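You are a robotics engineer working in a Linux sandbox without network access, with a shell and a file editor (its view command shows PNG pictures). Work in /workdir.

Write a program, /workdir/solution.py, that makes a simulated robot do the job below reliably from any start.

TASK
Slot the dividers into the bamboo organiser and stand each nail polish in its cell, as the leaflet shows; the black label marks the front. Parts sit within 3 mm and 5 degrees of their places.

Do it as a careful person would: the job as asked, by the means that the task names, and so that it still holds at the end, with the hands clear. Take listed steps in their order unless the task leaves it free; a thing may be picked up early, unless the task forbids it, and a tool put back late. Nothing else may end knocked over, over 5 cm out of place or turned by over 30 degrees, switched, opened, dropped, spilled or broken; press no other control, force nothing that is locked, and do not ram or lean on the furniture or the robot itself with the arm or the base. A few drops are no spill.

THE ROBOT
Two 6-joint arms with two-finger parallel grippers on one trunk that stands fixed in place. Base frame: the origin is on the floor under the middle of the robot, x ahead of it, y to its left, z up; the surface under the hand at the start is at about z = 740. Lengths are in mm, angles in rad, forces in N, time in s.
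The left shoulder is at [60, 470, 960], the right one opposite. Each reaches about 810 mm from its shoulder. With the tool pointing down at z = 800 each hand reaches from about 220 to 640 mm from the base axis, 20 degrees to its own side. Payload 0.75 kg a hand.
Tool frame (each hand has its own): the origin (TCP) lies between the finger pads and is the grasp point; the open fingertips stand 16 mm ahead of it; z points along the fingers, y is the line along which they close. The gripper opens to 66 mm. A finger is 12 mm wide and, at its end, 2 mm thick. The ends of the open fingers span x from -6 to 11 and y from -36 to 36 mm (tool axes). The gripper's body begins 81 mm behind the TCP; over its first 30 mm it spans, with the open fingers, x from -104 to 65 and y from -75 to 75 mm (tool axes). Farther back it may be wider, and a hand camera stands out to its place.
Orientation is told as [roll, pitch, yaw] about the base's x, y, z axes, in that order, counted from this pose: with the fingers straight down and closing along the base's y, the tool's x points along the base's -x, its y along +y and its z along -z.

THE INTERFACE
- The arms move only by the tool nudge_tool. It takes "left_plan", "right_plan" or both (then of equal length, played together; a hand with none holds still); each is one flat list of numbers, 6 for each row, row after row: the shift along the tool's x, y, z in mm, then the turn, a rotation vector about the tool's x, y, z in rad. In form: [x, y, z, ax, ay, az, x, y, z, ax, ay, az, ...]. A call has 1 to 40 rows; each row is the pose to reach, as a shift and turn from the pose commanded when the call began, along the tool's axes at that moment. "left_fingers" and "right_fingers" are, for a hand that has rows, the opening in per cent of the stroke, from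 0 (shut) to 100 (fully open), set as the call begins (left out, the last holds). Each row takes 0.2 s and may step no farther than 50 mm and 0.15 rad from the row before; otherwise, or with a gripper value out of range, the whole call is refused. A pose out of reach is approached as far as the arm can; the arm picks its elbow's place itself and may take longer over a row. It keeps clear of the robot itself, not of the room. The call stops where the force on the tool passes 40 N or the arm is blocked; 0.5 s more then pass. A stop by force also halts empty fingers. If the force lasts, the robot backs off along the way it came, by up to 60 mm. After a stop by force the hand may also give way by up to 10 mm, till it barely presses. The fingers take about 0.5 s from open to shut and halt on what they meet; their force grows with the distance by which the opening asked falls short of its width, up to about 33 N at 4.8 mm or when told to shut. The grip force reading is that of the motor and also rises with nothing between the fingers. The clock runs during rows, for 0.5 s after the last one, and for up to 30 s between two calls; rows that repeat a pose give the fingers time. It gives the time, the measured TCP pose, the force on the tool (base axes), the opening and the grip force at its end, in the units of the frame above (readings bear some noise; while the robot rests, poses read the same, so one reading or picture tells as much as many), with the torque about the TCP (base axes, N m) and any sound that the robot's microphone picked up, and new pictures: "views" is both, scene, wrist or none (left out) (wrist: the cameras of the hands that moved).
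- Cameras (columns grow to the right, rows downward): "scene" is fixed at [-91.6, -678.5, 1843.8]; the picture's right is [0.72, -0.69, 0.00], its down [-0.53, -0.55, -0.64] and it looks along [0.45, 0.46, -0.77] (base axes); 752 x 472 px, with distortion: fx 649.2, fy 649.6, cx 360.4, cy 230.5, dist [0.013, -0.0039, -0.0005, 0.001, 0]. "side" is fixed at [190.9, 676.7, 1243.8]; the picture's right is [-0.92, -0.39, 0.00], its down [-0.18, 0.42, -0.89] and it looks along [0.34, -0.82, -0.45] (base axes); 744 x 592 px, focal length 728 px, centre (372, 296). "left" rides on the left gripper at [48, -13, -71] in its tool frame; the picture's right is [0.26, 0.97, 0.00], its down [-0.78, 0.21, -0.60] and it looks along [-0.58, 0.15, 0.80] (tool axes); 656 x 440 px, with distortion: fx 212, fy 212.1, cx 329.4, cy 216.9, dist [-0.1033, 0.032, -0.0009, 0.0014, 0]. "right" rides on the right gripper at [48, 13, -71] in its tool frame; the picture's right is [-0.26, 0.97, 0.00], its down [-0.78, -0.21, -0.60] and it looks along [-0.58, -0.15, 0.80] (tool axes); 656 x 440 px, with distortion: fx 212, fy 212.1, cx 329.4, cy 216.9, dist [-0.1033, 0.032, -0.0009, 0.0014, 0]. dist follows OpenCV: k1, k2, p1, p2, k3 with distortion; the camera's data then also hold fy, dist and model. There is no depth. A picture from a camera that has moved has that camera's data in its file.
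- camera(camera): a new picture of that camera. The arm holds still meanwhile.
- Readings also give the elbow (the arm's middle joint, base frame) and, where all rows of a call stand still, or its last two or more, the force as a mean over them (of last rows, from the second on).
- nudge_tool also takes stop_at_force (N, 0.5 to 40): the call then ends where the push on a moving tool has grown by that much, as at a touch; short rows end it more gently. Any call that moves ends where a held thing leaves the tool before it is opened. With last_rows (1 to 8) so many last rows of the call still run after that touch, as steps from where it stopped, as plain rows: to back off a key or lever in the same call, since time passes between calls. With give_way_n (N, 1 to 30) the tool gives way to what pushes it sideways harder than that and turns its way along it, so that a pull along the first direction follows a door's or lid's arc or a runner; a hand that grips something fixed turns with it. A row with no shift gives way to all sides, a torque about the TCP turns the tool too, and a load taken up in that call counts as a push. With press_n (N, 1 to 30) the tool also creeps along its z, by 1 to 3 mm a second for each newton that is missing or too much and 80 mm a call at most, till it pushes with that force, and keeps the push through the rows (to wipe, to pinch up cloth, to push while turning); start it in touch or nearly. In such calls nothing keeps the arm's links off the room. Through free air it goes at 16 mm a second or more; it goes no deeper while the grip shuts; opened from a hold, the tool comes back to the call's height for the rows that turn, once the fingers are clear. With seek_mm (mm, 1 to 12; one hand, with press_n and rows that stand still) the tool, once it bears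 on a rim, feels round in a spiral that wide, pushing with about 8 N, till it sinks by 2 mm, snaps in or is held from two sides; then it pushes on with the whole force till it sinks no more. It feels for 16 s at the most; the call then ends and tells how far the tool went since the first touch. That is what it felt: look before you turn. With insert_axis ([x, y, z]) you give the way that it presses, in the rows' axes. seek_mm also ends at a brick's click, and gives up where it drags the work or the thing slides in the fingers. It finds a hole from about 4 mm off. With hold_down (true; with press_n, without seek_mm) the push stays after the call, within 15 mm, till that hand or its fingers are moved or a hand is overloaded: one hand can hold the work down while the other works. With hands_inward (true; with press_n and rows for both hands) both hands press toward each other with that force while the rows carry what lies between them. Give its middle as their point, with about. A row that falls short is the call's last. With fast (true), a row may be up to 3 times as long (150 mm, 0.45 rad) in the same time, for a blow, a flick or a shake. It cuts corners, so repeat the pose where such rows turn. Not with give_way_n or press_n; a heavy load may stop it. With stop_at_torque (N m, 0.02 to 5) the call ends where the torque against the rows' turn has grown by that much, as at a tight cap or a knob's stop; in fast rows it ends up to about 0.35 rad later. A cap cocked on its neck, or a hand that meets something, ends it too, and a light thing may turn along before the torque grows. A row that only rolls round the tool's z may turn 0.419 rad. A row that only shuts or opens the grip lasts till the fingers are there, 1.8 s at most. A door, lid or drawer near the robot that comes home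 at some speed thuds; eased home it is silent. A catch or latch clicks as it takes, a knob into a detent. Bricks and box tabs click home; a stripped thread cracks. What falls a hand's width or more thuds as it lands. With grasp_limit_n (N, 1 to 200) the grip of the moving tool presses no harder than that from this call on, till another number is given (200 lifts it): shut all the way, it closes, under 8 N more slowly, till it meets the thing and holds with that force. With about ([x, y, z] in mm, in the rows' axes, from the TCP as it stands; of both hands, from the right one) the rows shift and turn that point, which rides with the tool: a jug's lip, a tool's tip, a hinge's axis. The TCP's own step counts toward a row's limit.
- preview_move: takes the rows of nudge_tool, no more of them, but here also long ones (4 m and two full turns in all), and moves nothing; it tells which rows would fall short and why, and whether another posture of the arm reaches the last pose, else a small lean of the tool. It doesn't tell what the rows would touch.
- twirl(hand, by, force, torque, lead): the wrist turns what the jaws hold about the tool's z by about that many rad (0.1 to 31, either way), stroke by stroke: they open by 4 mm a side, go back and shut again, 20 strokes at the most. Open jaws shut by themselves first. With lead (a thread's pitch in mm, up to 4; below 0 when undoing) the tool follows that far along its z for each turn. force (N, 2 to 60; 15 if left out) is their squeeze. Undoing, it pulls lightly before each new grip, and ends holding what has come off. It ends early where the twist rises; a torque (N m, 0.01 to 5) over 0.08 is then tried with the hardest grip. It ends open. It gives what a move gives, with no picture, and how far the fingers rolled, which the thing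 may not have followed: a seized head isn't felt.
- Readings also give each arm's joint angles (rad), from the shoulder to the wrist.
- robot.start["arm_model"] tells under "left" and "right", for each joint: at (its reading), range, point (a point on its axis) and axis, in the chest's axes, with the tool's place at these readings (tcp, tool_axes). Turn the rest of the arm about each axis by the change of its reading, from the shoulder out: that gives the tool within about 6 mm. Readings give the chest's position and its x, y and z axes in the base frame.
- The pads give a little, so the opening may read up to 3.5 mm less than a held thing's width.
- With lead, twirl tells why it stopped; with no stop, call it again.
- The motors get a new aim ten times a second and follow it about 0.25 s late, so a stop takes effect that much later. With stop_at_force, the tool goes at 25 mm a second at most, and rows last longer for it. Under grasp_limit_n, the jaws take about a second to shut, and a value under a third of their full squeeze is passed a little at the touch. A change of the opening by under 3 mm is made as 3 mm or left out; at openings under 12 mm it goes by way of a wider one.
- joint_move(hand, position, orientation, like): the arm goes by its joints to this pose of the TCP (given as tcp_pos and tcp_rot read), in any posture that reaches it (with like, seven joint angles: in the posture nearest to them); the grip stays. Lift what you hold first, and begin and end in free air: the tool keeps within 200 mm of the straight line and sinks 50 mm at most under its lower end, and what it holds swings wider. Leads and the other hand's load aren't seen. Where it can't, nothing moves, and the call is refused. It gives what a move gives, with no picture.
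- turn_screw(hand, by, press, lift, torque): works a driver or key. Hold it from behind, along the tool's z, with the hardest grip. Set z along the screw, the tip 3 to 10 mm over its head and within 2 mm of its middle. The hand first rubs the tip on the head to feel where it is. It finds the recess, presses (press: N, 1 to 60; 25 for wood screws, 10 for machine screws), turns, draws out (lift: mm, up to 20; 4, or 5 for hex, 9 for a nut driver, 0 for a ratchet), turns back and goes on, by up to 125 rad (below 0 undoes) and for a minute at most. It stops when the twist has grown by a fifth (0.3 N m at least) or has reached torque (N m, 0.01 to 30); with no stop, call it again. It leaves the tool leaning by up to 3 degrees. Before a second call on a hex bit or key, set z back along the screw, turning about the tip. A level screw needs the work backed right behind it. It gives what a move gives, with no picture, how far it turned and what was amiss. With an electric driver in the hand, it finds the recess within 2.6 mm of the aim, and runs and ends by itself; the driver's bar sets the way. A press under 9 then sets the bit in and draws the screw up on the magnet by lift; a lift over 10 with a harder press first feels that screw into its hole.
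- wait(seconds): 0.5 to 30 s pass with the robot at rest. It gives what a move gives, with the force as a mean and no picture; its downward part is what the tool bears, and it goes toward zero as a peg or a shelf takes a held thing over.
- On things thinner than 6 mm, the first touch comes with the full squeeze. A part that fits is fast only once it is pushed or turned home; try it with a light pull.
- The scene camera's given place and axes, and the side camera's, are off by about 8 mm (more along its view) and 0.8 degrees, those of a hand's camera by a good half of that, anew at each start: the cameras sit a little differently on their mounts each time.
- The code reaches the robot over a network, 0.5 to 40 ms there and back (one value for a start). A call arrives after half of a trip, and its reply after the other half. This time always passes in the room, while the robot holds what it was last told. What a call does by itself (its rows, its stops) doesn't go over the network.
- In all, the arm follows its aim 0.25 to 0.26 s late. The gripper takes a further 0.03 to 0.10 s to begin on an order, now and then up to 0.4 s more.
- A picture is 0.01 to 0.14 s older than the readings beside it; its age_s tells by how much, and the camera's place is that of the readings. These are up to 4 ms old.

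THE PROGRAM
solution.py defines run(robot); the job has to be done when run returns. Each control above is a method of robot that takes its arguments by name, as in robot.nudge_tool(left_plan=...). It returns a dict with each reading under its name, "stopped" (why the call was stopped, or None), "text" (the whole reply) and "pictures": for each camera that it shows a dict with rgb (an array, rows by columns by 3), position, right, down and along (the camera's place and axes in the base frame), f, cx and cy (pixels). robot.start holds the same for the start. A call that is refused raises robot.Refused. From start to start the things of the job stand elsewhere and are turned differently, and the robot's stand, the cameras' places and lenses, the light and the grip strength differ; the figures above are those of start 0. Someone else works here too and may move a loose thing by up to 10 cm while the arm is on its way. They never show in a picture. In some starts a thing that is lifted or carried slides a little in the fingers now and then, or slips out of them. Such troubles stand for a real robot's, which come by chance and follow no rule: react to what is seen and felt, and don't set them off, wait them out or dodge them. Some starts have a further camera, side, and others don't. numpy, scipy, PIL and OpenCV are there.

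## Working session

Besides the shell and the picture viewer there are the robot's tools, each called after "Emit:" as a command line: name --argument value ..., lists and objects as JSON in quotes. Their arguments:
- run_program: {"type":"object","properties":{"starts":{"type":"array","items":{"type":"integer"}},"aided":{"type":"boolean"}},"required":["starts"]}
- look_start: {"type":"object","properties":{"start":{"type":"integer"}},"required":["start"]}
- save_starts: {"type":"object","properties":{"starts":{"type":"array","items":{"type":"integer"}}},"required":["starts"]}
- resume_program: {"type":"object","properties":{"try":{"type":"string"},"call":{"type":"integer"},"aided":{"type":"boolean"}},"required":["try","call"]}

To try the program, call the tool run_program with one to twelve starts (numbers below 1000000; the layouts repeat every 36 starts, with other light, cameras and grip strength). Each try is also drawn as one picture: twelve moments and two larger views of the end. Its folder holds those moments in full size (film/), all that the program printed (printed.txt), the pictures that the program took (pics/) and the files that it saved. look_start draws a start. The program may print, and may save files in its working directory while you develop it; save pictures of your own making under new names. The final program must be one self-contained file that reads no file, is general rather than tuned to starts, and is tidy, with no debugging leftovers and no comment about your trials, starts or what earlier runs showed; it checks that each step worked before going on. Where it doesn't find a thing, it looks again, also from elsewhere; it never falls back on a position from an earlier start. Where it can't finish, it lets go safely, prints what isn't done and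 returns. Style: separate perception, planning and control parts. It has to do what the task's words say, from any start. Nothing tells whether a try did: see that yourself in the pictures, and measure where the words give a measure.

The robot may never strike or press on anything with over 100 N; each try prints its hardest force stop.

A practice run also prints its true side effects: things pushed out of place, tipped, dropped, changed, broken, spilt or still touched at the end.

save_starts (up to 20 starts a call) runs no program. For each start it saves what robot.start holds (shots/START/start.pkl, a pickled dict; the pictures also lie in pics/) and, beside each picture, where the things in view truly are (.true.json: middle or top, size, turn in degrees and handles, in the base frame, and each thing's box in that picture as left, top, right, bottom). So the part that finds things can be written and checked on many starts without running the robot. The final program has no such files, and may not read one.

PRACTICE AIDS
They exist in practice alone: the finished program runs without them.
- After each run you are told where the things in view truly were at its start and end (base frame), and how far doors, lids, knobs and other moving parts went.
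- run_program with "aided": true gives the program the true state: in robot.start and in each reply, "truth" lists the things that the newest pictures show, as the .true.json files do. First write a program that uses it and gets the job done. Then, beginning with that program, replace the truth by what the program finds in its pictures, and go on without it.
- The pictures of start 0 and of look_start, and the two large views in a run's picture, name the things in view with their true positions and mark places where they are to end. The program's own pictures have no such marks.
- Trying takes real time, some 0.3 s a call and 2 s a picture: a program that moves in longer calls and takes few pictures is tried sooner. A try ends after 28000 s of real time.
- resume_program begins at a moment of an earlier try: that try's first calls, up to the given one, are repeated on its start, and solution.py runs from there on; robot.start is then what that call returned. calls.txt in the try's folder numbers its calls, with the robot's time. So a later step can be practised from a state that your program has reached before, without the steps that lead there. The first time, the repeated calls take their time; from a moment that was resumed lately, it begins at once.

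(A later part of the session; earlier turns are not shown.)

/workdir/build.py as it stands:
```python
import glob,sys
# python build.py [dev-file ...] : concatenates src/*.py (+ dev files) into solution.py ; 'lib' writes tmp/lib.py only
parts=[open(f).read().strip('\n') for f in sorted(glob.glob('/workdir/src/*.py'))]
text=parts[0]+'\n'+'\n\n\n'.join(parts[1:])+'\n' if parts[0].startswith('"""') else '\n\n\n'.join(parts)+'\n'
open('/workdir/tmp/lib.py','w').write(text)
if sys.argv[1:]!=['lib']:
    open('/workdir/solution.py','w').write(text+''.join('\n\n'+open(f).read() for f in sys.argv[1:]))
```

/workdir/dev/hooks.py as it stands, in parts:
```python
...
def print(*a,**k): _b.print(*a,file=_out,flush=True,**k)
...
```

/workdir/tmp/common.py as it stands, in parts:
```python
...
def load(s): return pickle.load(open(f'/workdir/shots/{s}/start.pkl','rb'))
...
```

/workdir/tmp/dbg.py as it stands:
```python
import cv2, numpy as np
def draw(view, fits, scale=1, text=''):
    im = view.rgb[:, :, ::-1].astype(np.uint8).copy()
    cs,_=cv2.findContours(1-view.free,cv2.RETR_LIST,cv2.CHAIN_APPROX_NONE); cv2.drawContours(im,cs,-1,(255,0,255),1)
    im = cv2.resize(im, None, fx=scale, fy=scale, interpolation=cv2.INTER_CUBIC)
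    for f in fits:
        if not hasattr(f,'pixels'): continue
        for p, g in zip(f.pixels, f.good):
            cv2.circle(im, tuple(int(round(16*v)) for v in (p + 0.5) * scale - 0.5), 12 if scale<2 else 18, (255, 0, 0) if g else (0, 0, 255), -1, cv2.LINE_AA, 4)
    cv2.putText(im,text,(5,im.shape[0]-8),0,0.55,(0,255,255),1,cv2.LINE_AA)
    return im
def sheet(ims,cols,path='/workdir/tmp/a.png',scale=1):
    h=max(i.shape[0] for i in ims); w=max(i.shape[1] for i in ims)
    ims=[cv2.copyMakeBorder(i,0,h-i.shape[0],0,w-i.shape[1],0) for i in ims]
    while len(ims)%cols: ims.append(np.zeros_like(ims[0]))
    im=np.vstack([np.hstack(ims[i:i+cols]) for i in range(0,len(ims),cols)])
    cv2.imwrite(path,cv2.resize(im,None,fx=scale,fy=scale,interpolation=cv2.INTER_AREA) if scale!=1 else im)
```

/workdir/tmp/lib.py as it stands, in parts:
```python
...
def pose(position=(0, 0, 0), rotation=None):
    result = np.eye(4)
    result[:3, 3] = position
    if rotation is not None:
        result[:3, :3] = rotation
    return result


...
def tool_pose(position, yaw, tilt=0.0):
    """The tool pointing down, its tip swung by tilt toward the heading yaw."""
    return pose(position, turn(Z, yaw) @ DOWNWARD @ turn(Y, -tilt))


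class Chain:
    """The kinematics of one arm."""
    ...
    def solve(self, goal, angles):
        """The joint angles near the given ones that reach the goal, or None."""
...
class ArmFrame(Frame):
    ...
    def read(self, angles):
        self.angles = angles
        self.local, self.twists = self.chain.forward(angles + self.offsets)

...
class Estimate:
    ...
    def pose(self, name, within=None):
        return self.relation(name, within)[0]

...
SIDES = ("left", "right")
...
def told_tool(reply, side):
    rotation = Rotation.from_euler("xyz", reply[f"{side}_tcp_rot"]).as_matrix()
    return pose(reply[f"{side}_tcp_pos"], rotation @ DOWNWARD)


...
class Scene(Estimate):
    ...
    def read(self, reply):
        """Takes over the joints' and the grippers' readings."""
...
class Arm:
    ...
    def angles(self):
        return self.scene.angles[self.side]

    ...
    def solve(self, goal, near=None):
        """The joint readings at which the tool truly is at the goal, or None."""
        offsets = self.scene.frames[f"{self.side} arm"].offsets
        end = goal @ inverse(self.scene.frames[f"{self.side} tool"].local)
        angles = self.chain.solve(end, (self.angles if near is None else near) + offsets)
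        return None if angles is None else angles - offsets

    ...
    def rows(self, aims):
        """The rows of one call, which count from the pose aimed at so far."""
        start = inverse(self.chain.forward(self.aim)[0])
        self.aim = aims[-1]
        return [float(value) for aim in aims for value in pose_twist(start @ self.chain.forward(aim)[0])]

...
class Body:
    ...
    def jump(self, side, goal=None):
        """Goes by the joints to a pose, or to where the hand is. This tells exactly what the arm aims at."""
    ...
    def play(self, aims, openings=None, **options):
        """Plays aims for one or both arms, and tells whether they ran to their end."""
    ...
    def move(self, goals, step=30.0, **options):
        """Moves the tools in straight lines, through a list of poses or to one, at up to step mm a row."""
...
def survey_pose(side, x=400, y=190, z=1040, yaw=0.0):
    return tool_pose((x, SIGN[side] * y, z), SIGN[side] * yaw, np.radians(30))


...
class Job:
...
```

```bash
cd /workdir && tail -60 runs/004_start4/solution.py; tail -5 runs/004_start4/calls.txt; tail -45 runs/005_start4/solution.py
```

```text
            r=rv(a*d); t=R@(p-r@p)+t; R=R@r
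        p=R@s.tcp+t; Rt=R@s.R
        if jac:
            A=np.array(A);P=np.array(P)
            return p,Rt,np.vstack([np.cross(A,p-P).T,A.T]),A,P
        return p,Rt
    def ik(s,p,R,q):
        q=np.array(q,float)
        for i in range(50):
            p1,R1,J,_,_=s.fk(q,True)
            e=np.r_[p-p1,Rot.from_matrix(R@R1.T).as_rotvec()*200]; J=J*np.r_[1,1,1,200,200,200][:,None]
            d=np.linalg.solve(J.T@J+1e-1*np.eye(6),J.T@e); q+=d*min(1,0.3/max(1e-9,abs(d).max()))
            if abs(e).max()<1e-3: break
        return q,abs(e).max()
LOG=[]
class Arm:
    def __init__(s,robot,side):
        s.r=robot; s.side=side; s.last=robot.start; s.k=Kin(robot.start,side)
        s.p=np.array(robot.start[side+'_tcp_pos'],float); s.R=rmat(robot.start[side+'_tcp_rot'])
    def go(s,p,R,step=30,hold=1,fingers=None,quiet=False,**kw):
        p=np.array(p,float)
        d=s.R.T@(p-s.p); w=Rot.from_matrix(s.R.T@R).as_rotvec()
        n=int(max(1,np.ceil(np.linalg.norm(d)/step),np.ceil(np.linalg.norm(w)/0.12)))
        rows=[np.r_[d,w]*min(1,(i+1)/n) for i in range(n+hold)]
        a={s.side+'_plan':[float(v) for r in rows for v in r]}
        if fingers is not None: a[s.side+'_fingers']=fingers
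        o=s.r.nudge_tool(**a,**kw)
        s.p=p; s.R=R; s.last=o
        pm=np.array(o[s.side+'_tcp_pos']); Rm=rmat(o[s.side+'_tcp_rot'])
        if not quiet or o['stopped']: print(s.side,'t',o['time'],'cmd',p.round(1),'err',(pm-p).round(1),'rot',np.degrees(Rot.from_matrix(Rm@R.T).as_rotvec()).round(2),'F',o[s.side+'_ft_force'],'w',o[s.side+'_gripper_width'],o['stopped'])
        LOG.append((s.side,p,R,dict(o)))
        return o
def run(robot):
    T=robot.start['truth']
    org=[t for t in T if 'organiser' in t['name']][0]['centre']
    rng=np.random.default_rng(int(org[1])+500)
    L=Arm(robot,'left'); R=Arm(robot,'right')
    L.go([330,400,980],rmat([0,0,0]),quiet=True); R.go([330,-400,980],rmat([0,0,0]),quiet=True)
    for A,sg in ((R,-1),(L,1)):
        n=0
        for it in range(3000):
            if n>=22: break
            p=np.array([rng.uniform(330,560),org[1]+rng.uniform(-150,150)+sg*60,rng.uniform(812,960)])
            if A is R and p[1]<org[1]-90 and p[2]<870: continue
            yaw=-sg*rng.uniform(-0.4,1.7); tilt=rng.uniform(-0.15,0.45)
            Rt=rmat([0,0,yaw])@rv([0,-tilt,0])@rv([rng.uniform(-.15,.15),0,0])
            q,e=A.k.ik(p,Rt,np.array(A.last[A.side+'_joint angles'])[J6])
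            if e>0.1 or q[2]<0.35 or q[2]>2.8: continue
            c=p+Rt@np.array([48,0,-71.]); al=Rt@np.array([-.3,0,.95]); hit=c+al*(770-c[2])/al[2]
            if abs(hit[0]-org[0])>130 or abs(hit[1]-org[1])>170: continue
            if A.p[2]<880: A.go(np.r_[A.p[:2],880],A.R,quiet=True,hold=0)
            if p[2]<880: A.go(np.r_[p[:2],880],Rt,quiet=True,hold=0)
            A.go(p,Rt,views='wrist',fingers=int(rng.choice([0,10,40,100])),hold=3,quiet=True); n+=1
        A.go(np.r_[A.p[:2],930],A.R,quiet=True)
        A.go([400,sg*100,880],rmat([0,0,0]),quiet=True,hold=3)
        q=A.k.ik(A.p,A.R,np.array(A.last[A.side+'_joint angles'])[J6])[0]
        for k in list(range(1,9))+list(range(7,-9,-1))+list(range(-7,1)):
            A.go(*A.k.fk(q+k*0.005*np.array([1,1,1,1,1,1])),quiet=True,hold=2)
        A.go([330,sg*400,980],rmat([0,0,0]),quiet=True)
    pickle.dump((dict(robot.start),LOG),open('log.pkl','wb'))
153 238.7 s nudge_tool
154 239.9 s nudge_tool
155 241.0 s nudge_tool
156 242.1 s nudge_tool
157 245.0 s nudge_tool
            if abs(e).max()<1e-3: break
        return q,abs(e).max()
LOG=[]
class Arm:
    def __init__(s,robot,side):
        s.r=robot; s.side=side; s.last=robot.start; s.k=Kin(robot.start,side)
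        s.p=np.array(robot.start[side+'_tcp_pos'],float); s.R=rmat(robot.start[side+'_tcp_rot'])
    def go(s,p,R,step=30,hold=1,fingers=None,quiet=False,**kw):
        p=np.array(p,float)
        d=s.R.T@(p-s.p); w=Rot.from_matrix(s.R.T@R).as_rotvec()
        n=int(max(1,np.ceil(np.linalg.norm(d)/step),np.ceil(np.linalg.norm(w)/0.12)))
        rows=[np.r_[d,w]*min(1,(i+1)/n) for i in range(n+hold)]
        a={s.side+'_plan':[float(v) for r in rows for v in r]}
        if fingers is not None: a[s.side+'_fingers']=fingers
        o=s.r.nudge_tool(**a,**kw)
        s.p=p; s.R=R; s.last=o
        pm=np.array(o[s.side+'_tcp_pos']); Rm=rmat(o[s.side+'_tcp_rot'])
        if not quiet or o['stopped']: print(s.side,'t',o['time'],'cmd',p.round(1),'err',(pm-p).round(1),'rot',np.degrees(Rot.from_matrix(Rm@R.T).as_rotvec()).round(2),'F',o[s.side+'_ft_force'],'w',o[s.side+'_gripper_width'],o['stopped'])
        LOG.append((s.side,p,R,dict(o)))
        return o
def run(robot):
    L=Arm(robot,'left')
    L.go([330,400,980],rmat([0,0,0]),quiet=True)
    R=rmat([0,0,-0.3]); p=np.array([340.,60,850])
    L.go(p,R,quiet=True,hold=3)
    def tag(n): LOG.append(('tag',n,None,None))
    tag('zero')
    for i in range(8): L.go(p,R,quiet=True,hold=0)
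    tag('tiny')
    for i in range(8): L.go(p+[0.01*(i%2==0),0,0],R,quiet=True,hold=0)
    tag('x.3')
    for i in range(16): p=p+[0.3,0,0]; L.go(p,R,quiet=True,hold=0)
    tag('x-1')
    for i in range(12): p=p+[-1,0,0]; L.go(p,R,quiet=True,hold=3)
    tag('yaw')
    for i in range(12): R=rv([0,0,0.002])@R; L.go(p,R,quiet=True,hold=0)
    tag('down2')
    for i in range(16): p=p+[0,0,-2]; L.go(p,R,quiet=True,hold=0)
    tag('slow')
    for i in range(6): p=p+[0,0,-5]; L.go(p,R,quiet=True,hold=0,step=0.5)
    tag('up')
    for i in range(14): p=p+[0,0,3]; L.go(p,R,quiet=True,hold=0)
    tag('sof')
    for i in range(6): p=p+[0,0,-8]; L.go(p,R,quiet=True,hold=0,step=2,stop_at_force=30)
    pickle.dump((dict(robot.start),LOG),open('log.pkl','wb'))
```

```bash
cd /workdir/tmp && cat > t7.py <<'E'
from rp import *
np.set_printoptions(precision=0,suppress=True,linewidth=220,formatter={'float':lambda v:'%5.1f'%v})
st,L=pickle.load(open('/workdir/runs/005_start4/log.pkl','rb'))
ch=Chain(st['arm_model']['left'],pose(st['chest position'],np.array(st['chest axes']).T))
q00=None; rows=[]
for s,p,R,o in L[1:]:
    if s=='tag': rows.append(p); continue
    q=np.array(o['left_joint angles'])[Chain.JOINTS]; a=ch.solve(pose(p,R),q); qt=ch.solve(told_tool(o,'left'),q)
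    if q00 is None: q00=a
    rows.append('%s %s %s'%((a-q00)*1e3,(q-q00)*1e3,(qt-q)*1e3))
print('\n'.join(rows[:68]))
E
python t7.py
```

```text
[  0.0   0.0   0.0   0.0   0.0   0.0] [  0.6 -16.2  16.9   1.6  -5.0  -3.2] [ -0.7   0.2  -0.7  -1.0   0.6  -1.1]
zero
[  0.0   0.0   0.0   0.0   0.0   0.0] [  0.6 -16.2  16.9   1.6  -5.0  -3.2] [ -1.3   0.1  -0.6   0.7  -0.7  -2.4]
[ -0.0   0.0  -0.0   0.0   0.0  -0.0] [  0.6 -16.2  14.9   1.6  -5.0  -3.2] [ -1.1   0.5   0.4   0.7  -0.0  -2.2]
[ -0.0   0.0  -0.0   0.0   0.0  -0.0] [  0.6 -16.2  14.9   1.6  -5.0  -3.2] [ -1.1   0.9  -0.5   0.7   0.3  -2.2]
[ -0.0   0.0  -0.0   0.0   0.0  -0.0] [  0.6 -16.2  14.9   1.6  -5.0  -3.2] [ -0.4   1.5  -1.1   0.7   0.4  -1.6]
[ -0.0   0.0  -0.0   0.0  -0.0  -0.0] [  0.6 -16.2  12.9   1.6  -5.0  -3.2] [ -0.2   2.0  -0.1   0.7   0.8  -1.3]
[ -0.0   0.0  -0.0   0.0  -0.0  -0.0] [  0.6 -16.2  12.9   1.6  -5.0  -3.2] [  0.4   1.3   1.3  -0.7  -1.3  -0.2]
[ -0.0   0.0  -0.0   0.0  -0.0  -0.0] [  0.6 -16.2  12.9   1.6  -5.0  -3.2] [  0.2   1.5   0.9  -0.7  -1.2  -0.3]
[ -0.0   0.0  -0.0  -0.0   0.0   0.0] [  0.6 -14.2  12.9   1.6  -5.0  -3.2] [  0.3  -0.2   0.5  -0.7  -1.0  -0.2]
tiny
[ -0.0   0.0  -0.0  -0.0   0.0  -0.0] [  0.6 -14.2  11.9   1.6  -5.0  -3.2] [  0.5   0.0   1.0  -0.7  -0.7  -0.1]
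[ -0.0   0.0  -0.0  -0.0   0.0   0.0] [  0.6 -14.2  11.9   1.6  -3.0  -3.2] [  0.1   0.1   0.1  -0.7  -2.0  -0.4]
[ -0.0   0.0  -0.0  -0.0   0.0  -0.0] [  0.6 -14.2  11.9   1.6  -3.0  -3.2] [  0.1   0.1   0.1  -0.7  -2.0  -0.4]
[ -0.0   0.0  -0.0  -0.0   0.0   0.0] [  0.6 -14.2  11.9   1.6  -3.0  -3.2] [ -0.3   1.4  -2.2   0.7   0.6  -1.4]
[ -0.0   0.0  -0.0  -0.0   0.0  -0.0] [  0.6 -14.2  11.9   1.6  -3.0  -3.2] [ -0.3   1.5  -2.1   0.7   0.4  -1.4]
[ -0.0   0.0  -0.0  -0.0   0.0   0.0] [  0.6 -14.2  11.9   1.6  -3.0  -3.2] [ -0.1   1.8  -2.6   0.7   0.6  -1.3]
[ -0.0   0.0  -0.0  -0.0   0.0  -0.0] [  0.6 -14.2   9.9   1.6  -3.0  -3.2] [ -0.1   1.8  -0.6   0.7   0.6  -1.3]
[ -0.0   0.0  -0.0  -0.0   0.0   0.0] [  0.6 -12.2   9.9   1.6  -3.0  -3.2] [ -0.0   0.2  -0.9   0.7   0.6  -1.1]
x.3
[ -0.5   0.5  -1.0  -0.0   0.4  -0.5] [  0.6 -12.2   9.9   1.6  -3.0  -3.2] [ -0.0   0.2  -0.9   0.7   0.6  -1.1]
[ -1.0   1.1  -2.0  -0.0   0.9  -1.0] [  0.6 -12.2   9.9   1.6  -3.0  -3.2] [ -0.0   0.2  -0.9   0.7   0.6  -1.1]
[ -1.5   1.7  -3.0  -0.0   1.3  -1.5] [ -1.4 -12.2   9.9   1.6  -3.0  -3.2] [  0.7   1.1  -2.9   0.7   1.6  -0.4]
[ -2.0   2.2  -4.0  -0.0   1.8  -2.0] [ -1.4 -10.2   7.9   1.6  -3.0  -3.2] [  1.3   0.6   0.1  -1.0   0.4   0.9]
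[ -2.5   2.8  -5.0  -0.0   2.2  -2.5] [ -1.4 -10.2   7.9   1.6  -3.0  -3.2] [  1.2   0.9  -0.9  -1.0   1.0   0.8]
[ -3.0   3.3  -6.0  -0.0   2.7  -3.0] [ -1.4  -9.2   4.9   1.6  -2.0  -3.2] [ -0.1   2.1  -1.8  -1.0   1.8  -0.5]
[ -3.5   3.9  -7.0  -0.0   3.1  -3.5] [ -2.4  -7.2   0.9   1.6   0.0  -5.2] [ -0.6   0.6   1.2   0.7  -1.0  -0.7]
[ -4.0   4.4  -8.0  -0.0   3.6  -4.0] [ -2.4  -5.2  -2.1   1.6   2.0  -7.2] [ -1.4   0.3   0.1   0.7  -0.6   0.5]
[ -4.5   4.9  -8.9  -0.0   4.0  -4.5] [ -4.4  -3.2  -4.1   1.6   2.0  -7.2] [  0.4  -1.2   0.8   0.7   0.2   0.3]
[ -5.0   5.5  -9.9  -0.0   4.4  -5.0] [ -4.4  -3.2  -4.1   1.6   2.0  -7.2] [  0.3  -0.9  -0.1   0.7   0.8   0.2]
[ -5.5   6.1 -10.9  -0.0   4.9  -5.5] [ -4.4  -3.2  -4.1   1.6   2.0  -7.2] [  0.3  -0.4  -0.9   0.7   1.2   0.2]
[ -6.0   6.6 -12.0  -0.0   5.4  -6.0] [ -4.4  -3.2  -6.1   1.6   4.0  -7.2] [  0.1  -0.4   0.6   0.7  -0.4   0.0]
[ -6.5   7.2 -13.0  -0.0   5.8  -6.5] [ -4.4  -3.2  -6.1   1.6   4.0  -7.2] [  0.2   0.0   0.3   0.7  -0.5   0.1]
[ -7.0   7.7 -14.0  -0.0   6.3  -6.9] [ -6.4  -0.2  -8.1   1.6   4.0  -9.2] [  0.2  -0.3   1.0  -0.3   0.1   0.5]
[ -7.4   8.3 -15.0  -0.0   6.7  -7.4] [ -6.4  -0.2  -8.1   1.6   4.0  -9.2] [  0.4  -0.5   1.0  -1.0  -0.5   0.9]
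[ -7.9   8.9 -16.0  -0.0   7.2  -7.9] [ -6.4  -0.2  -8.1   1.6   4.0  -9.2] [  0.3  -0.0   0.2  -1.0  -0.1   0.9]
x-1
[ -6.3   7.0 -12.7  -0.0   5.7  -6.3] [ -6.4  -0.2  -9.1   1.6   4.0  -9.2] [ -0.4  -0.4   1.8   0.7  -1.6  -0.5]
[ -4.6   5.1  -9.3  -0.0   4.2  -4.6] [ -6.4  -0.2  -9.1   1.6   4.0  -9.2] [  0.3   0.6   0.5  -1.0   0.0   0.8]
[ -3.0   3.3  -5.9  -0.0   2.7  -3.0] [ -6.4  -0.2  -9.1   1.6   4.0  -9.2] [  0.2   0.7   0.9  -0.3   0.2   0.5]
[ -1.3   1.5  -2.7  -0.0   1.2  -1.3] [ -6.4  -0.2  -8.1   1.6   4.0  -9.2] [  1.3   0.6   0.9  -0.3  -0.6  -0.4]
[  0.3  -0.4   0.7   0.0  -0.3   0.3] [ -2.4  -0.2  -8.1   1.6   4.0  -7.2] [  0.2   1.4  -0.2  -0.3  -0.3   0.6]
[  2.0  -2.2   4.0   0.0  -1.8   2.0] [ -1.4  -0.2  -2.1   1.6   4.0  -5.2] [  0.7   2.2  -2.5  -0.2   0.2   1.0]
[  3.7  -4.0   7.3   0.0  -3.3   3.6] [  0.6  -0.2   2.9   2.6   2.0  -3.2] [  1.3   1.5  -0.9  -1.6  -1.0   1.7]
[  5.3  -5.9  10.6   0.1  -4.7   5.3] [  0.6  -0.2   9.9   2.6  -3.0  -3.2] [  0.9   1.0  -0.0  -0.9  -2.6   0.0]
[  7.0  -7.6  13.8   0.0  -6.2   7.0] [  2.6  -0.2  11.9   2.6  -3.0  -2.2] [ -0.6   1.3  -0.6   1.0  -0.5  -0.2]
[  8.7  -9.4  17.0   0.0  -7.6   8.7] [  2.6  -0.2  12.9   2.6  -3.0  -2.2] [ -0.4   0.8  -0.4   1.0  -1.2  -0.0]
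[ 10.4 -11.2  20.2   0.0  -9.0  10.4] [  5.6  -0.2  14.9   2.6  -5.0   1.8] [ -0.2   0.6  -0.7  -0.7   0.4   0.8]
[ 12.1 -13.0  23.4   0.0 -10.5  12.1] [  9.6  -0.2  21.9  -0.4  -9.0   6.8] [ -0.8   0.1  -0.7   0.7  -0.7  -0.1]
yaw
[ 12.1 -13.0  23.4   0.0 -10.5  14.1] [  9.6  -0.2  21.9  -0.4  -9.0   6.8] [ -0.7  -0.4   0.1   0.7  -1.1  -0.1]
[ 12.1 -13.0  23.4   0.0 -10.5  16.1] [  9.6  -0.2  21.9  -0.4 -10.0   6.8] [ -0.7  -0.2   0.2   0.7  -0.3  -0.1]
[ 12.1 -13.0  23.4   0.0 -10.5  18.1] [  9.6  -0.2  21.9  -2.4 -10.0  18.8] [  0.2   0.2  -0.6   1.1   1.3  -1.5]
[ 12.1 -13.0  23.4   0.0 -10.5  20.1] [ 11.6  -2.2  21.9  -2.4 -10.0  18.8] [ -0.6   2.0  -0.6   1.1   1.5  -0.3]
[ 12.1 -13.0  23.4   0.0 -10.5  22.1] [ 11.6  -2.2  23.9  -2.4 -10.0  18.8] [ -0.5   1.8  -2.2   1.1   1.4  -0.2]
[ 12.1 -13.0  23.4   0.0 -10.5  24.1] [ 11.6  -2.2  23.9  -2.4 -10.0  18.8] [ -0.5   1.8  -2.2   1.1   1.4  -0.2]
[ 12.1 -13.0  23.4   0.0 -10.5  26.1] [ 11.6  -2.2  23.9  -2.4 -10.0  18.8] [ -0.1   1.3  -1.7   1.1   1.3   0.2]
[ 12.1 -13.0  23.4   0.0 -10.5  28.1] [ 11.6  -2.2  23.9  -3.4 -10.0  29.8] [  0.5   1.1  -1.7  -0.8   1.3   0.1]
[ 12.1 -13.0  23.4   0.0 -10.5  30.1] [ 11.6  -2.2  23.9  -3.4  -9.0  29.8] [  0.4   0.8  -1.2  -0.8   0.1  -0.1]
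[ 12.1 -13.0  23.4   0.0 -10.5  32.1] [ 11.6  -2.2  23.9  -3.4  -9.0  29.8] [  0.6   0.7  -0.9  -0.8  -0.1   0.1]
[ 12.1 -13.0  23.4   0.0 -10.5  34.1] [ 12.6  -2.2  23.9  -3.4  -9.0  29.8] [ -0.4   0.5  -1.0  -0.8   0.2   0.1]
[ 12.1 -13.0  23.4   0.0 -10.5  36.1] [ 12.6  -2.2  23.9  -5.4  -9.0  36.8] [ -0.1   0.2  -1.2  -1.0  -0.2   1.3]
down2
[ 12.1 -10.1  25.6  -0.0 -15.5  36.1] [ 12.6  -2.2  21.9  -5.4  -9.0  39.8] [ -0.0   0.3   0.3  -1.0   0.3  -0.6]
[ 12.1  -7.2  27.6  -0.0 -20.4  36.1] [ 12.6  -2.2  21.9  -5.4 -12.0  39.8] [ -1.0  -0.2   2.3   0.2  -3.1  -2.0]
[ 12.1  -4.2  29.5   0.0 -25.4  36.1] [ 12.6  -2.2  21.9  -5.4 -16.0  39.8] [ -0.3   0.7   0.2  -0.4  -0.2  -1.0]
[ 12.1  -1.2  31.5  -0.0 -30.3  36.1] [ 12.6  -2.2  23.9  -5.4 -19.0  39.8] [ -0.2   0.5  -1.0  -0.2  -0.5  -1.1]
[ 12.1   1.9  33.3   0.0 -35.2  36.0] [ 12.6  -2.2  23.9  -5.4 -23.0  39.8] [ -0.2   0.5  -1.0   0.9   0.0  -1.5]
```

```bash
cd /workdir && cat > dev/exp1.py <<'E'
import pickle
def run(robot):
    job=Job(robot); body=job.body; rng=np.random.default_rng(1); LOG=[]
    body.jump('left',tool_pose((370,-20,900),-np.pi/2,np.radians(22))); body.jump('right',tool_pose((400,-330,950),0.3,np.radians(22)))
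    base={s:body.arms[s].aim.copy() for s in SIDES}
    for i in range(320):
        aims={}
        for s in SIDES:
            a=body.arms[s]; size=rng.choice([0,3,6,9,12,16,22,30,45],6)*1e-3*np.array([.7,1.8,1.3,1,1,1])
            sg=np.where(rng.random(6)<0.5-(a.aim-base[s])/(0.12*np.array([.7,1.8,1.3,1,1,1])),1,-1)
            if i%4==3: size[:]=0; size[1]=rng.choice([20,40,60])*1e-3
            aims[s]=[a.aim+size*sg]*2
        pre={s:(body.arms[s].aim.copy(),body.arms[s].angles.copy()) for s in SIDES}
        body.play(aims)
        LOG.append({s:pre[s]+(body.arms[s].aim.copy(),body.arms[s].angles.copy(),body.arms[s].chain.solve(told_tool(body.reply,s),body.arms[s].angles)) for s in SIDES})
    pickle.dump(LOG,open('exp.pkl','wb'))
E
python build.py dev/exp1.py
```

```text
(no output)
```

Emit:
run_program --starts '[4]' --aided true

```text
start 4: the program crashed; ended at 0 s after 1 calls; force stops 0; side effects: none; picture: runs/010_start4/film.png
truly, at the start (base frame, mm): long divider middle [568.0, 340.0, 765.0], turned -5.0 degrees; long divider middle [562.0, 274.0, 765.0], turned -5.0 degrees; long divider middle [557.0, 209.0, 765.0], turned -5.0 degrees; short divider middle [571.0, 373.0, 765.0], turned -5.0 degrees; short divider middle [565.0, 307.0, 765.0], turned -5.0 degrees; short divider middle [560.0, 242.0, 765.0], turned -5.0 degrees; short divider middle [554.0, 176.0, 765.0], turned -5.0 degrees; nail polish bottle middle [592.0, -337.0, 784.0], turned -90.0 degrees; nail polish bottle middle [528.0, -263.0, 784.0], turned -90.0 degrees; nail polish bottle middle [464.0, -337.0, 784.0], turned -90.0 degrees; nail polish bottle middle [656.0, -263.0, 784.0], turned -90.0 degrees; nail polish bottle middle [464.0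, -263.0, 784.0], turned -90.0 degrees; nail polish bottle middle [528.0, -337.0, 784.0], turned -90.0 degrees; nail polish bottle middle [592.0, -263.0, 784.0], turned -90.0 degrees; bamboo organiser middle [540.0, -40.0, 763.0], turned -90.0 degrees; white tray middle [560.0, -300.0, 745.0], turned -90.0 degrees
truly, at the end (base frame, mm): long divider middle [568.0, 340.0, 765.0], turned -5.0 degrees; long divider middle [562.0, 274.0, 765.0], turned -5.0 degrees; long divider middle [557.0, 209.0, 765.0], turned -5.0 degrees; short divider middle [571.0, 373.0, 765.0], turned -5.0 degrees; short divider middle [565.0, 307.0, 765.0], turned -5.0 degrees; short divider middle [560.0, 242.0, 765.0], turned -5.0 degrees; short divider middle [554.0, 176.0, 765.0], turned -5.0 degrees; nail polish bottle middle [592.0, -337.0, 784.0], turned -90.0 degrees; nail polish bottle middle [528.0, -263.0, 784.0], turned -90.0 degrees; nail polish bottle middle [464.0, -337.0, 784.0], turned -90.0 degrees; nail polish bottle middle [656.0, -263.0, 784.0], turned -90.0 degrees; nail polish bottle middle [464.0, -263.0, 784.0], turned -90.0 degrees; nail polish bottle middle [528.0, -337.0, 784.0], turned -90.0 degrees; nail polish bottle middle [592.0, -263.0, 784.0], turned -90.0 degrees; bamboo organiser middle [540.0, -40.0, 763.0], turned -90.0 degrees; white tray middle [560.0, -300.0, 745.0], turned -90.0 degrees
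Traceback (most recent call last):
  File "solution.py", line 1511, in run
    body.jump('left',tool_pose((370,-20,900),-np.pi/2,np.radians(22))); body.jump('right',tool_pose((400,-330,950),0.3,np.radians(22)))
    ~~~~~~~~~^^^^^^^^^^^^^^^^^^^^^^^^^^^^^^^^^^^^^^^^^^^^^^^^^^^^^^^^^
  File "solution.py", line 1172, in jump
    self._take(self.robot.joint_move(
               ~~~~~~~~~~~~~~~~~~~~~^
Refused: it found no way there; nothing moved
```

```bash
cd /workdir/tmp && cat > t8.py <<'E'
from rp import *
L=pickle.load(open(glob.glob('/workdir/runs/010*/exp.pkl')[0],'rb'))
ims=[]
for s in SIDES:
  for j in range(6):
    a0,q0,a1,q1,qt=[np.array([l[s][k][j] for l in L])*1e3 for k in range(5)]
    im=np.full((400,520,3),255,np.uint8); sx=[5,1.8,3.5,5,5,5][j]; sy=[14,4,7,14,14,14][j]; c=[0,25,10,0,0,0][j]
    for g in range(-100,101,10):
        cv2.line(im,(int(260+g*sx),0),(int(260+g*sx),400),(220,220,220) if g else (0,0,0)); cv2.line(im,(0,int(200-(g-c)*sy)),(520,int(200-(g-c)*sy)),(220,220,220) if g else (0,0,0))
    for i in range(len(a0)):
        cv2.circle(im,(int(260+(a1[i]-q0[i]+c)*sx),int(200-((q1[i]+qt[i])/2-a1[i]-c)*sy)),2,(0,0,255) if abs(a1[i]-a0[i])<.1 else (255,0,0),-1)
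    cv2.putText(im,'%s j%d x=aim-q0 y=q1-aim'%(s,j),(5,15),0,.5,(0,0,0)); ims.append(im)
sheet(ims,3)
E
python t8.py
```

```text
Traceback (most recent call last):
  File "/workdir/tmp/t8.py", line 2, in <module>
    L=pickle.load(open(glob.glob('/workdir/runs/010*/exp.pkl')[0],'rb'))
                       ~~~~~~~~~~~~~~~~~~~~~~~~~~~~~~~~~~~~~~~^^^
IndexError: list index out of range
```

View /workdir/tmp/a.png

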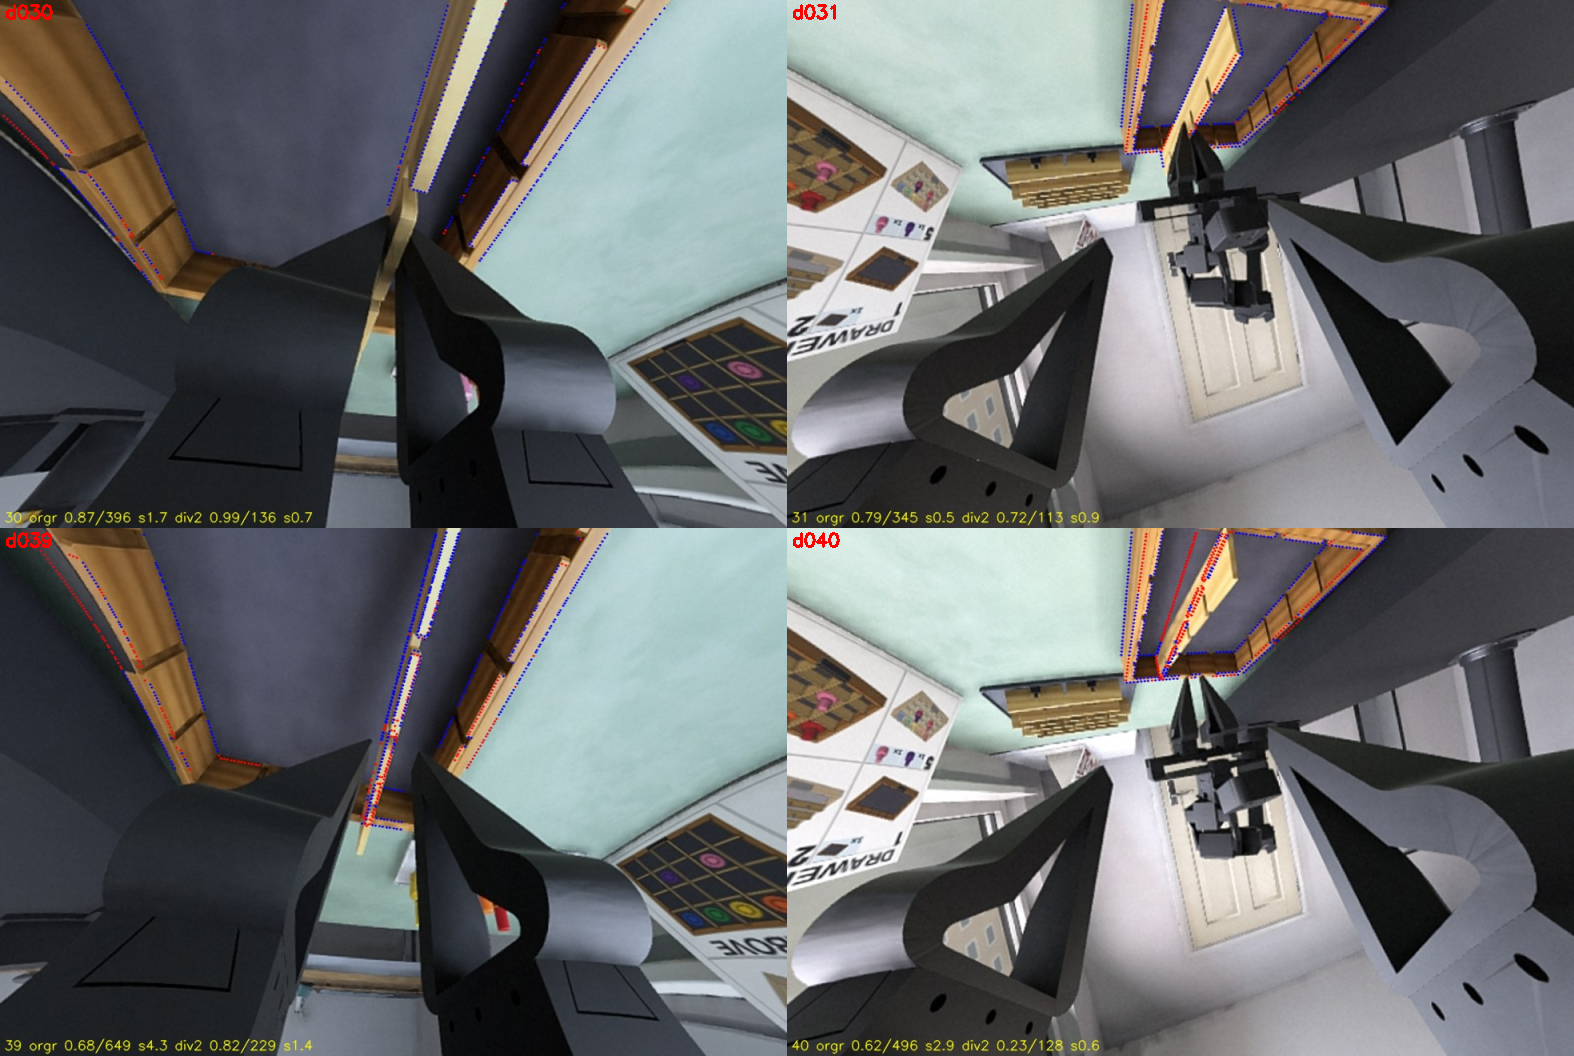

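```bash
cd /workdir && python - <<'E'
p='dev/exp1.py'; s=open(p).read()
s=s.replace("""    body.jump('left',tool_pose((370,-20,900),-np.pi/2,np.radians(22))); body.jump('right',tool_pose((400,-330,950),0.3,np.radians(22)))
""","""    for s in SIDES: body.jump(s,survey_pose(s))
    body.move({'right':tool_pose((400,-380,950),0.3,np.radians(22))}); body.move({'left':tool_pose((370,-20,900),-np.pi/2,np.radians(22))})
""")
open(p,'w').write(s)
E
python build.py dev/exp1.py; sed -i 's/010/011/' tmp/t8.py
```

```text
(no output)
```

Emit:
run_program --starts '[4]' --aided true

```text
start 4: the program ran to its end; ended at 316 s after 324 calls; force stops 0; side effects: none; picture: runs/011_start4/film.png
truly, at the start (base frame, mm): long divider middle [568.0, 340.0, 765.0], turned -5.0 degrees; long divider middle [562.0, 274.0, 765.0], turned -5.0 degrees; long divider middle [557.0, 209.0, 765.0], turned -5.0 degrees; short divider middle [571.0, 373.0, 765.0], turned -5.0 degrees; short divider middle [565.0, 307.0, 765.0], turned -5.0 degrees; short divider middle [560.0, 242.0, 765.0], turned -5.0 degrees; short divider middle [554.0, 176.0, 765.0], turned -5.0 degrees; nail polish bottle middle [592.0, -337.0, 784.0], turned -90.0 degrees; nail polish bottle middle [528.0, -263.0, 784.0], turned -90.0 degrees; nail polish bottle middle [464.0, -337.0, 784.0], turned -90.0 degrees; nail polish bottle middle [656.0, -263.0, 784.0], turned -90.0 degrees; nail polish bottle middle [464.0, -263.0, 784.0], turned -90.0 degrees; nail polish bottle middle [528.0, -337.0, 784.0], turned -90.0 degrees; nail polish bottle middle [592.0, -263.0, 784.0], turned -90.0 degrees; bamboo organiser middle [540.0, -40.0, 763.0], turned -90.0 degrees; white tray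 middle [560.0, -300.0, 745.0], turned -90.0 degrees
truly, at the end (base frame, mm): long divider middle [568.0, 340.0, 765.0], turned -5.0 degrees; long divider middle [562.0, 274.0, 765.0], turned -5.0 degrees; long divider middle [557.0, 209.0, 765.0], turned -5.0 degrees; short divider middle [571.0, 373.0, 765.0], turned -5.0 degrees; short divider middle [565.0, 307.0, 765.0], turned -5.0 degrees; short divider middle [560.0, 242.0, 765.0], turned -5.0 degrees; short divider middle [554.0, 176.0, 765.0], turned -5.0 degrees; nail polish bottle middle [592.0, -337.0, 784.0], turned -90.0 degrees; nail polish bottle middle [528.0, -263.0, 784.0], turned -90.0 degrees; nail polish bottle middle [464.0, -337.0, 784.0], turned -90.0 degrees; nail polish bottle middle [656.0, -263.0, 784.0], turned -90.0 degrees; nail polish bottle middle [464.0, -263.0, 784.0], turned -90.0 degrees; nail polish bottle middle [528.0, -337.0, 784.0], turned -90.0 degrees; nail polish bottle middle [592.0, -263.0, 784.0], turned -90.0 degrees; bamboo organiser middle [540.0, -40.0, 763.0], turned -90.0 degrees; white tray middle [560.0, -300.0, 745.0], turned -90.0 degrees
```

```bash
cd /workdir/tmp && python t8.py
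```

```text
(no output)
```

View /workdir/tmp/a.png

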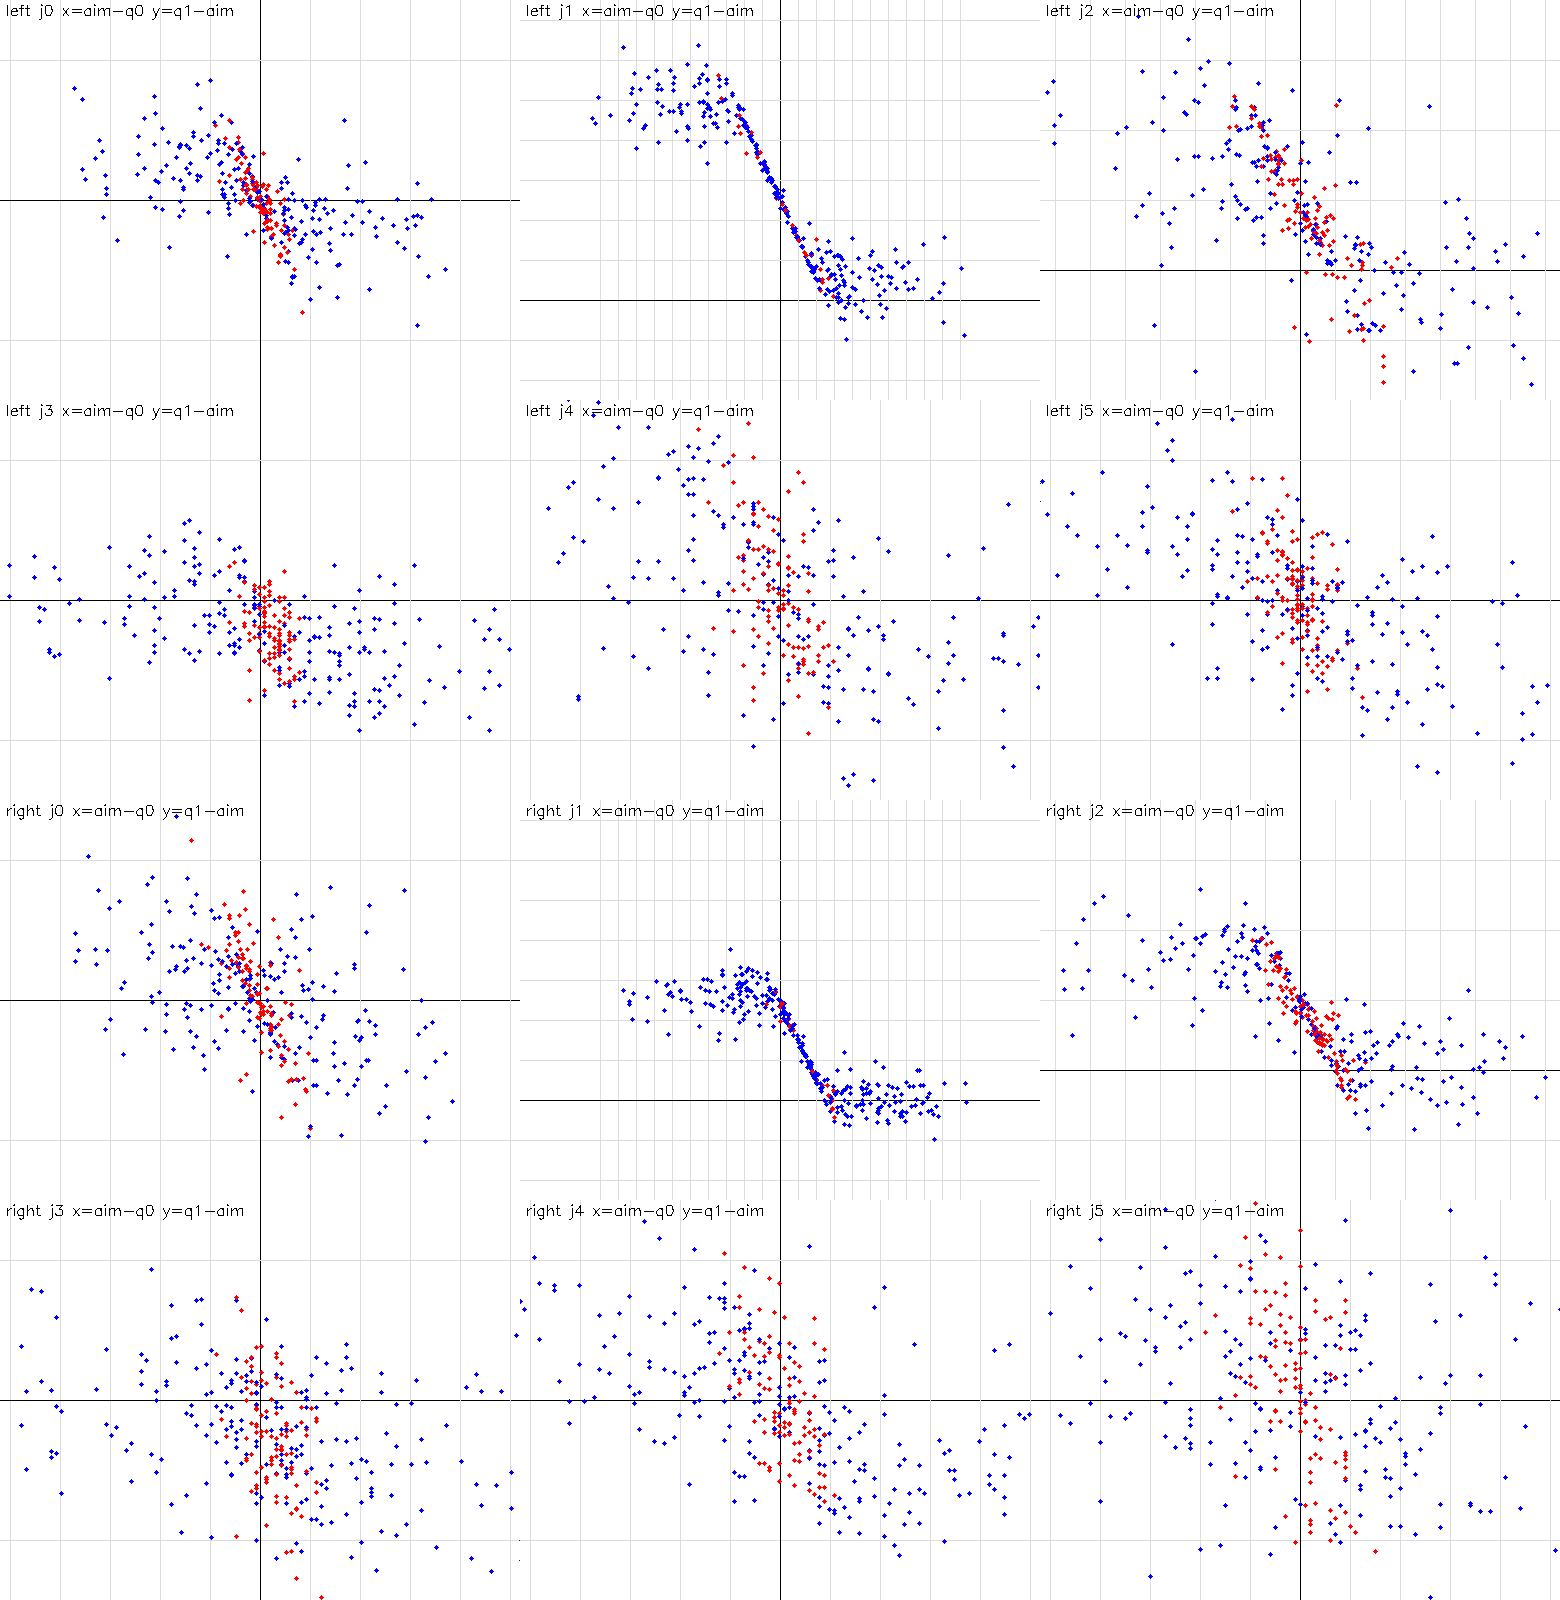

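```bash
cd /workdir/tmp && cat > t9.py <<'E'
from rp import *
L=pickle.load(open(glob.glob('/workdir/runs/011*/exp.pkl')[0],'rb'))
ims=[]
for s,j in (('left',0),('left',2),('left',4),('left',5),('right',5),('right',0)):
    a0,q0,a1,q1,qt=[np.array([l[s][k][j] for l in L])*1e3 for k in range(5)]
    y=(q1+qt)/2-a1; y-=y.mean(); d=a1-q0; d-=np.median(d)
    for mode in (0,1):
        im=np.full((260,790,3),255,np.uint8); x=(q1-q1.min())/np.ptp(q1)*780 if mode==0 else np.arange(len(y))*5.
        cv2.line(im,(0,130),(790,130),(0,0,0))
        if mode: cv2.polylines(im,[np.c_[x,130-y*8].astype(np.int32)],False,(200,200,200))
        for i in range(len(y)): cv2.circle(im,(int(x[i]),int(130-y[i]*8)),3,(0,0,255) if abs(a1[i]-a0[i])<.1 else (255,0,0) if d[i]>0 else (0,160,0),-1)
        cv2.putText(im,'%s j%d %s range %.0f'%(s,j,['vs position','vs time'][mode],np.ptp(q1)),(5,15),0,.5,(0,0,0)); ims.append(im)
sheet(ims,2)
for s in SIDES:
  for j in range(6):
    a0,q0,a1,q1,qt=[np.array([l[s][k][j] for l in L])*1e3 for k in range(5)]
    y=q1-a1; k=np.abs(a1-a0)<.1; big=np.abs(q1-q0)>6
    A=np.c_[np.ones(len(y)),np.sign(q1-q0)][big]; c=np.linalg.lstsq(A,y[big],rcond=None)[0]; r=np.full(len(y),np.nan); r[big]=y[big]-A@c
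    sp=[(np.hypot(np.nanmean(r*np.cos(2*np.pi*q1/P)),np.nanmean(r*np.sin(2*np.pi*q1/P)))*2,P) for P in 1/np.linspace(1/300,1/4,1500)]
    print(s,j,'mid,fric',c.round(1),'sd',np.nanstd(r).round(1),'acf',[round(np.nanmean(r[k_:]*r[:-k_])/np.nanvar(r),2) for k_ in (1,2,3,5)],'still move sd',np.std((q1-q0)[k]).round(1) if k.any() else 0,'ripple',np.round(max(sp),1),'tcp-joint sd',np.std(qt-q1).round(1))
E
python t9.py
```

```text
left 0 mid,fric [ 0.3 -1.8] sd 2.5 acf [np.float64(0.52), np.float64(0.13), np.float64(0.41), np.float64(0.35)] still move sd 1.9 ripple [1.1 7.2] tcp-joint sd 0.7
left 1 mid,fric [ 26.7 -21.5] sd 5.7 acf [np.float64(0.51), np.float64(0.44), np.float64(0.36), np.float64(0.21)] still move sd 3.8 ripple [ 2.3 17.6] tcp-joint sd 0.8
left 2 mid,fric [ 7.9 -5.4] sd 10.0 acf [np.float64(0.67), np.float64(0.51), np.float64(0.18), np.float64(-0.03)] still move sd 5.9 ripple [  3.7 188.4] tcp-joint sd 1.3
left 3 mid,fric [-2.2 -1.8] sd 2.9 acf [np.float64(0.06), np.float64(0.12), np.float64(-0.06), np.float64(0.15)] still move sd 2.9 ripple [0.9 6. ] tcp-joint sd 1.0
left 4 mid,fric [ 0.4 -1.8] sd 6.3 acf [np.float64(0.32), np.float64(0.18), np.float64(0.15), np.float64(-0.04)] still move sd 4.9 ripple [1.9 9.3] tcp-joint sd 1.3
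left 5 mid,fric [ 0.2 -2.2] sd 4.4 acf [np.float64(0.2), np.float64(0.09), np.float64(0.22), np.float64(-0.0)] still move sd 4.0 ripple [ 1.7 14.5] tcp-joint sd 1.2
right 0 mid,fric [ 0.3 -1.2] sd 4.1 acf [np.float64(0.36), np.float64(0.4), np.float64(0.05), np.float64(0.07)] still move sd 3.1 ripple [  1.2 106.1] tcp-joint sd 0.8
right 1 mid,fric [ 12.9 -12.7] sd 4.0 acf [np.float64(0.69), np.float64(0.53), np.float64(0.37), np.float64(0.17)] still move sd 3.1 ripple [ 1.6 10. ] tcp-joint sd 0.8
right 2 mid,fric [ 8.2 -6.6] sd 4.7 acf [np.float64(0.5), np.float64(0.31), np.float64(0.13), np.float64(0.0)] still move sd 3.1 ripple [  1.6 120.9] tcp-joint sd 0.9
right 3 mid,fric [-2.6 -0.6] sd 4.5 acf [np.float64(-0.0), np.float64(0.18), np.float64(-0.04), np.float64(-0.07)] still move sd 4.5 ripple [ 1.4 15.6] tcp-joint sd 1.3
right 4 mid,fric [-0.5 -2.4] sd 4.8 acf [np.float64(0.29), np.float64(0.34), np.float64(0.3), np.float64(0.03)] still move sd 4.5 ripple [1.4 5.8] tcp-joint sd 1.0
right 5 mid,fric [1.4 0.2] sd 6.5 acf [np.float64(0.23), np.float64(0.21), np.float64(-0.07), np.float64(0.01)] still move sd 6.4 ripple [2.1 6.7] tcp-joint sd 1.7
```

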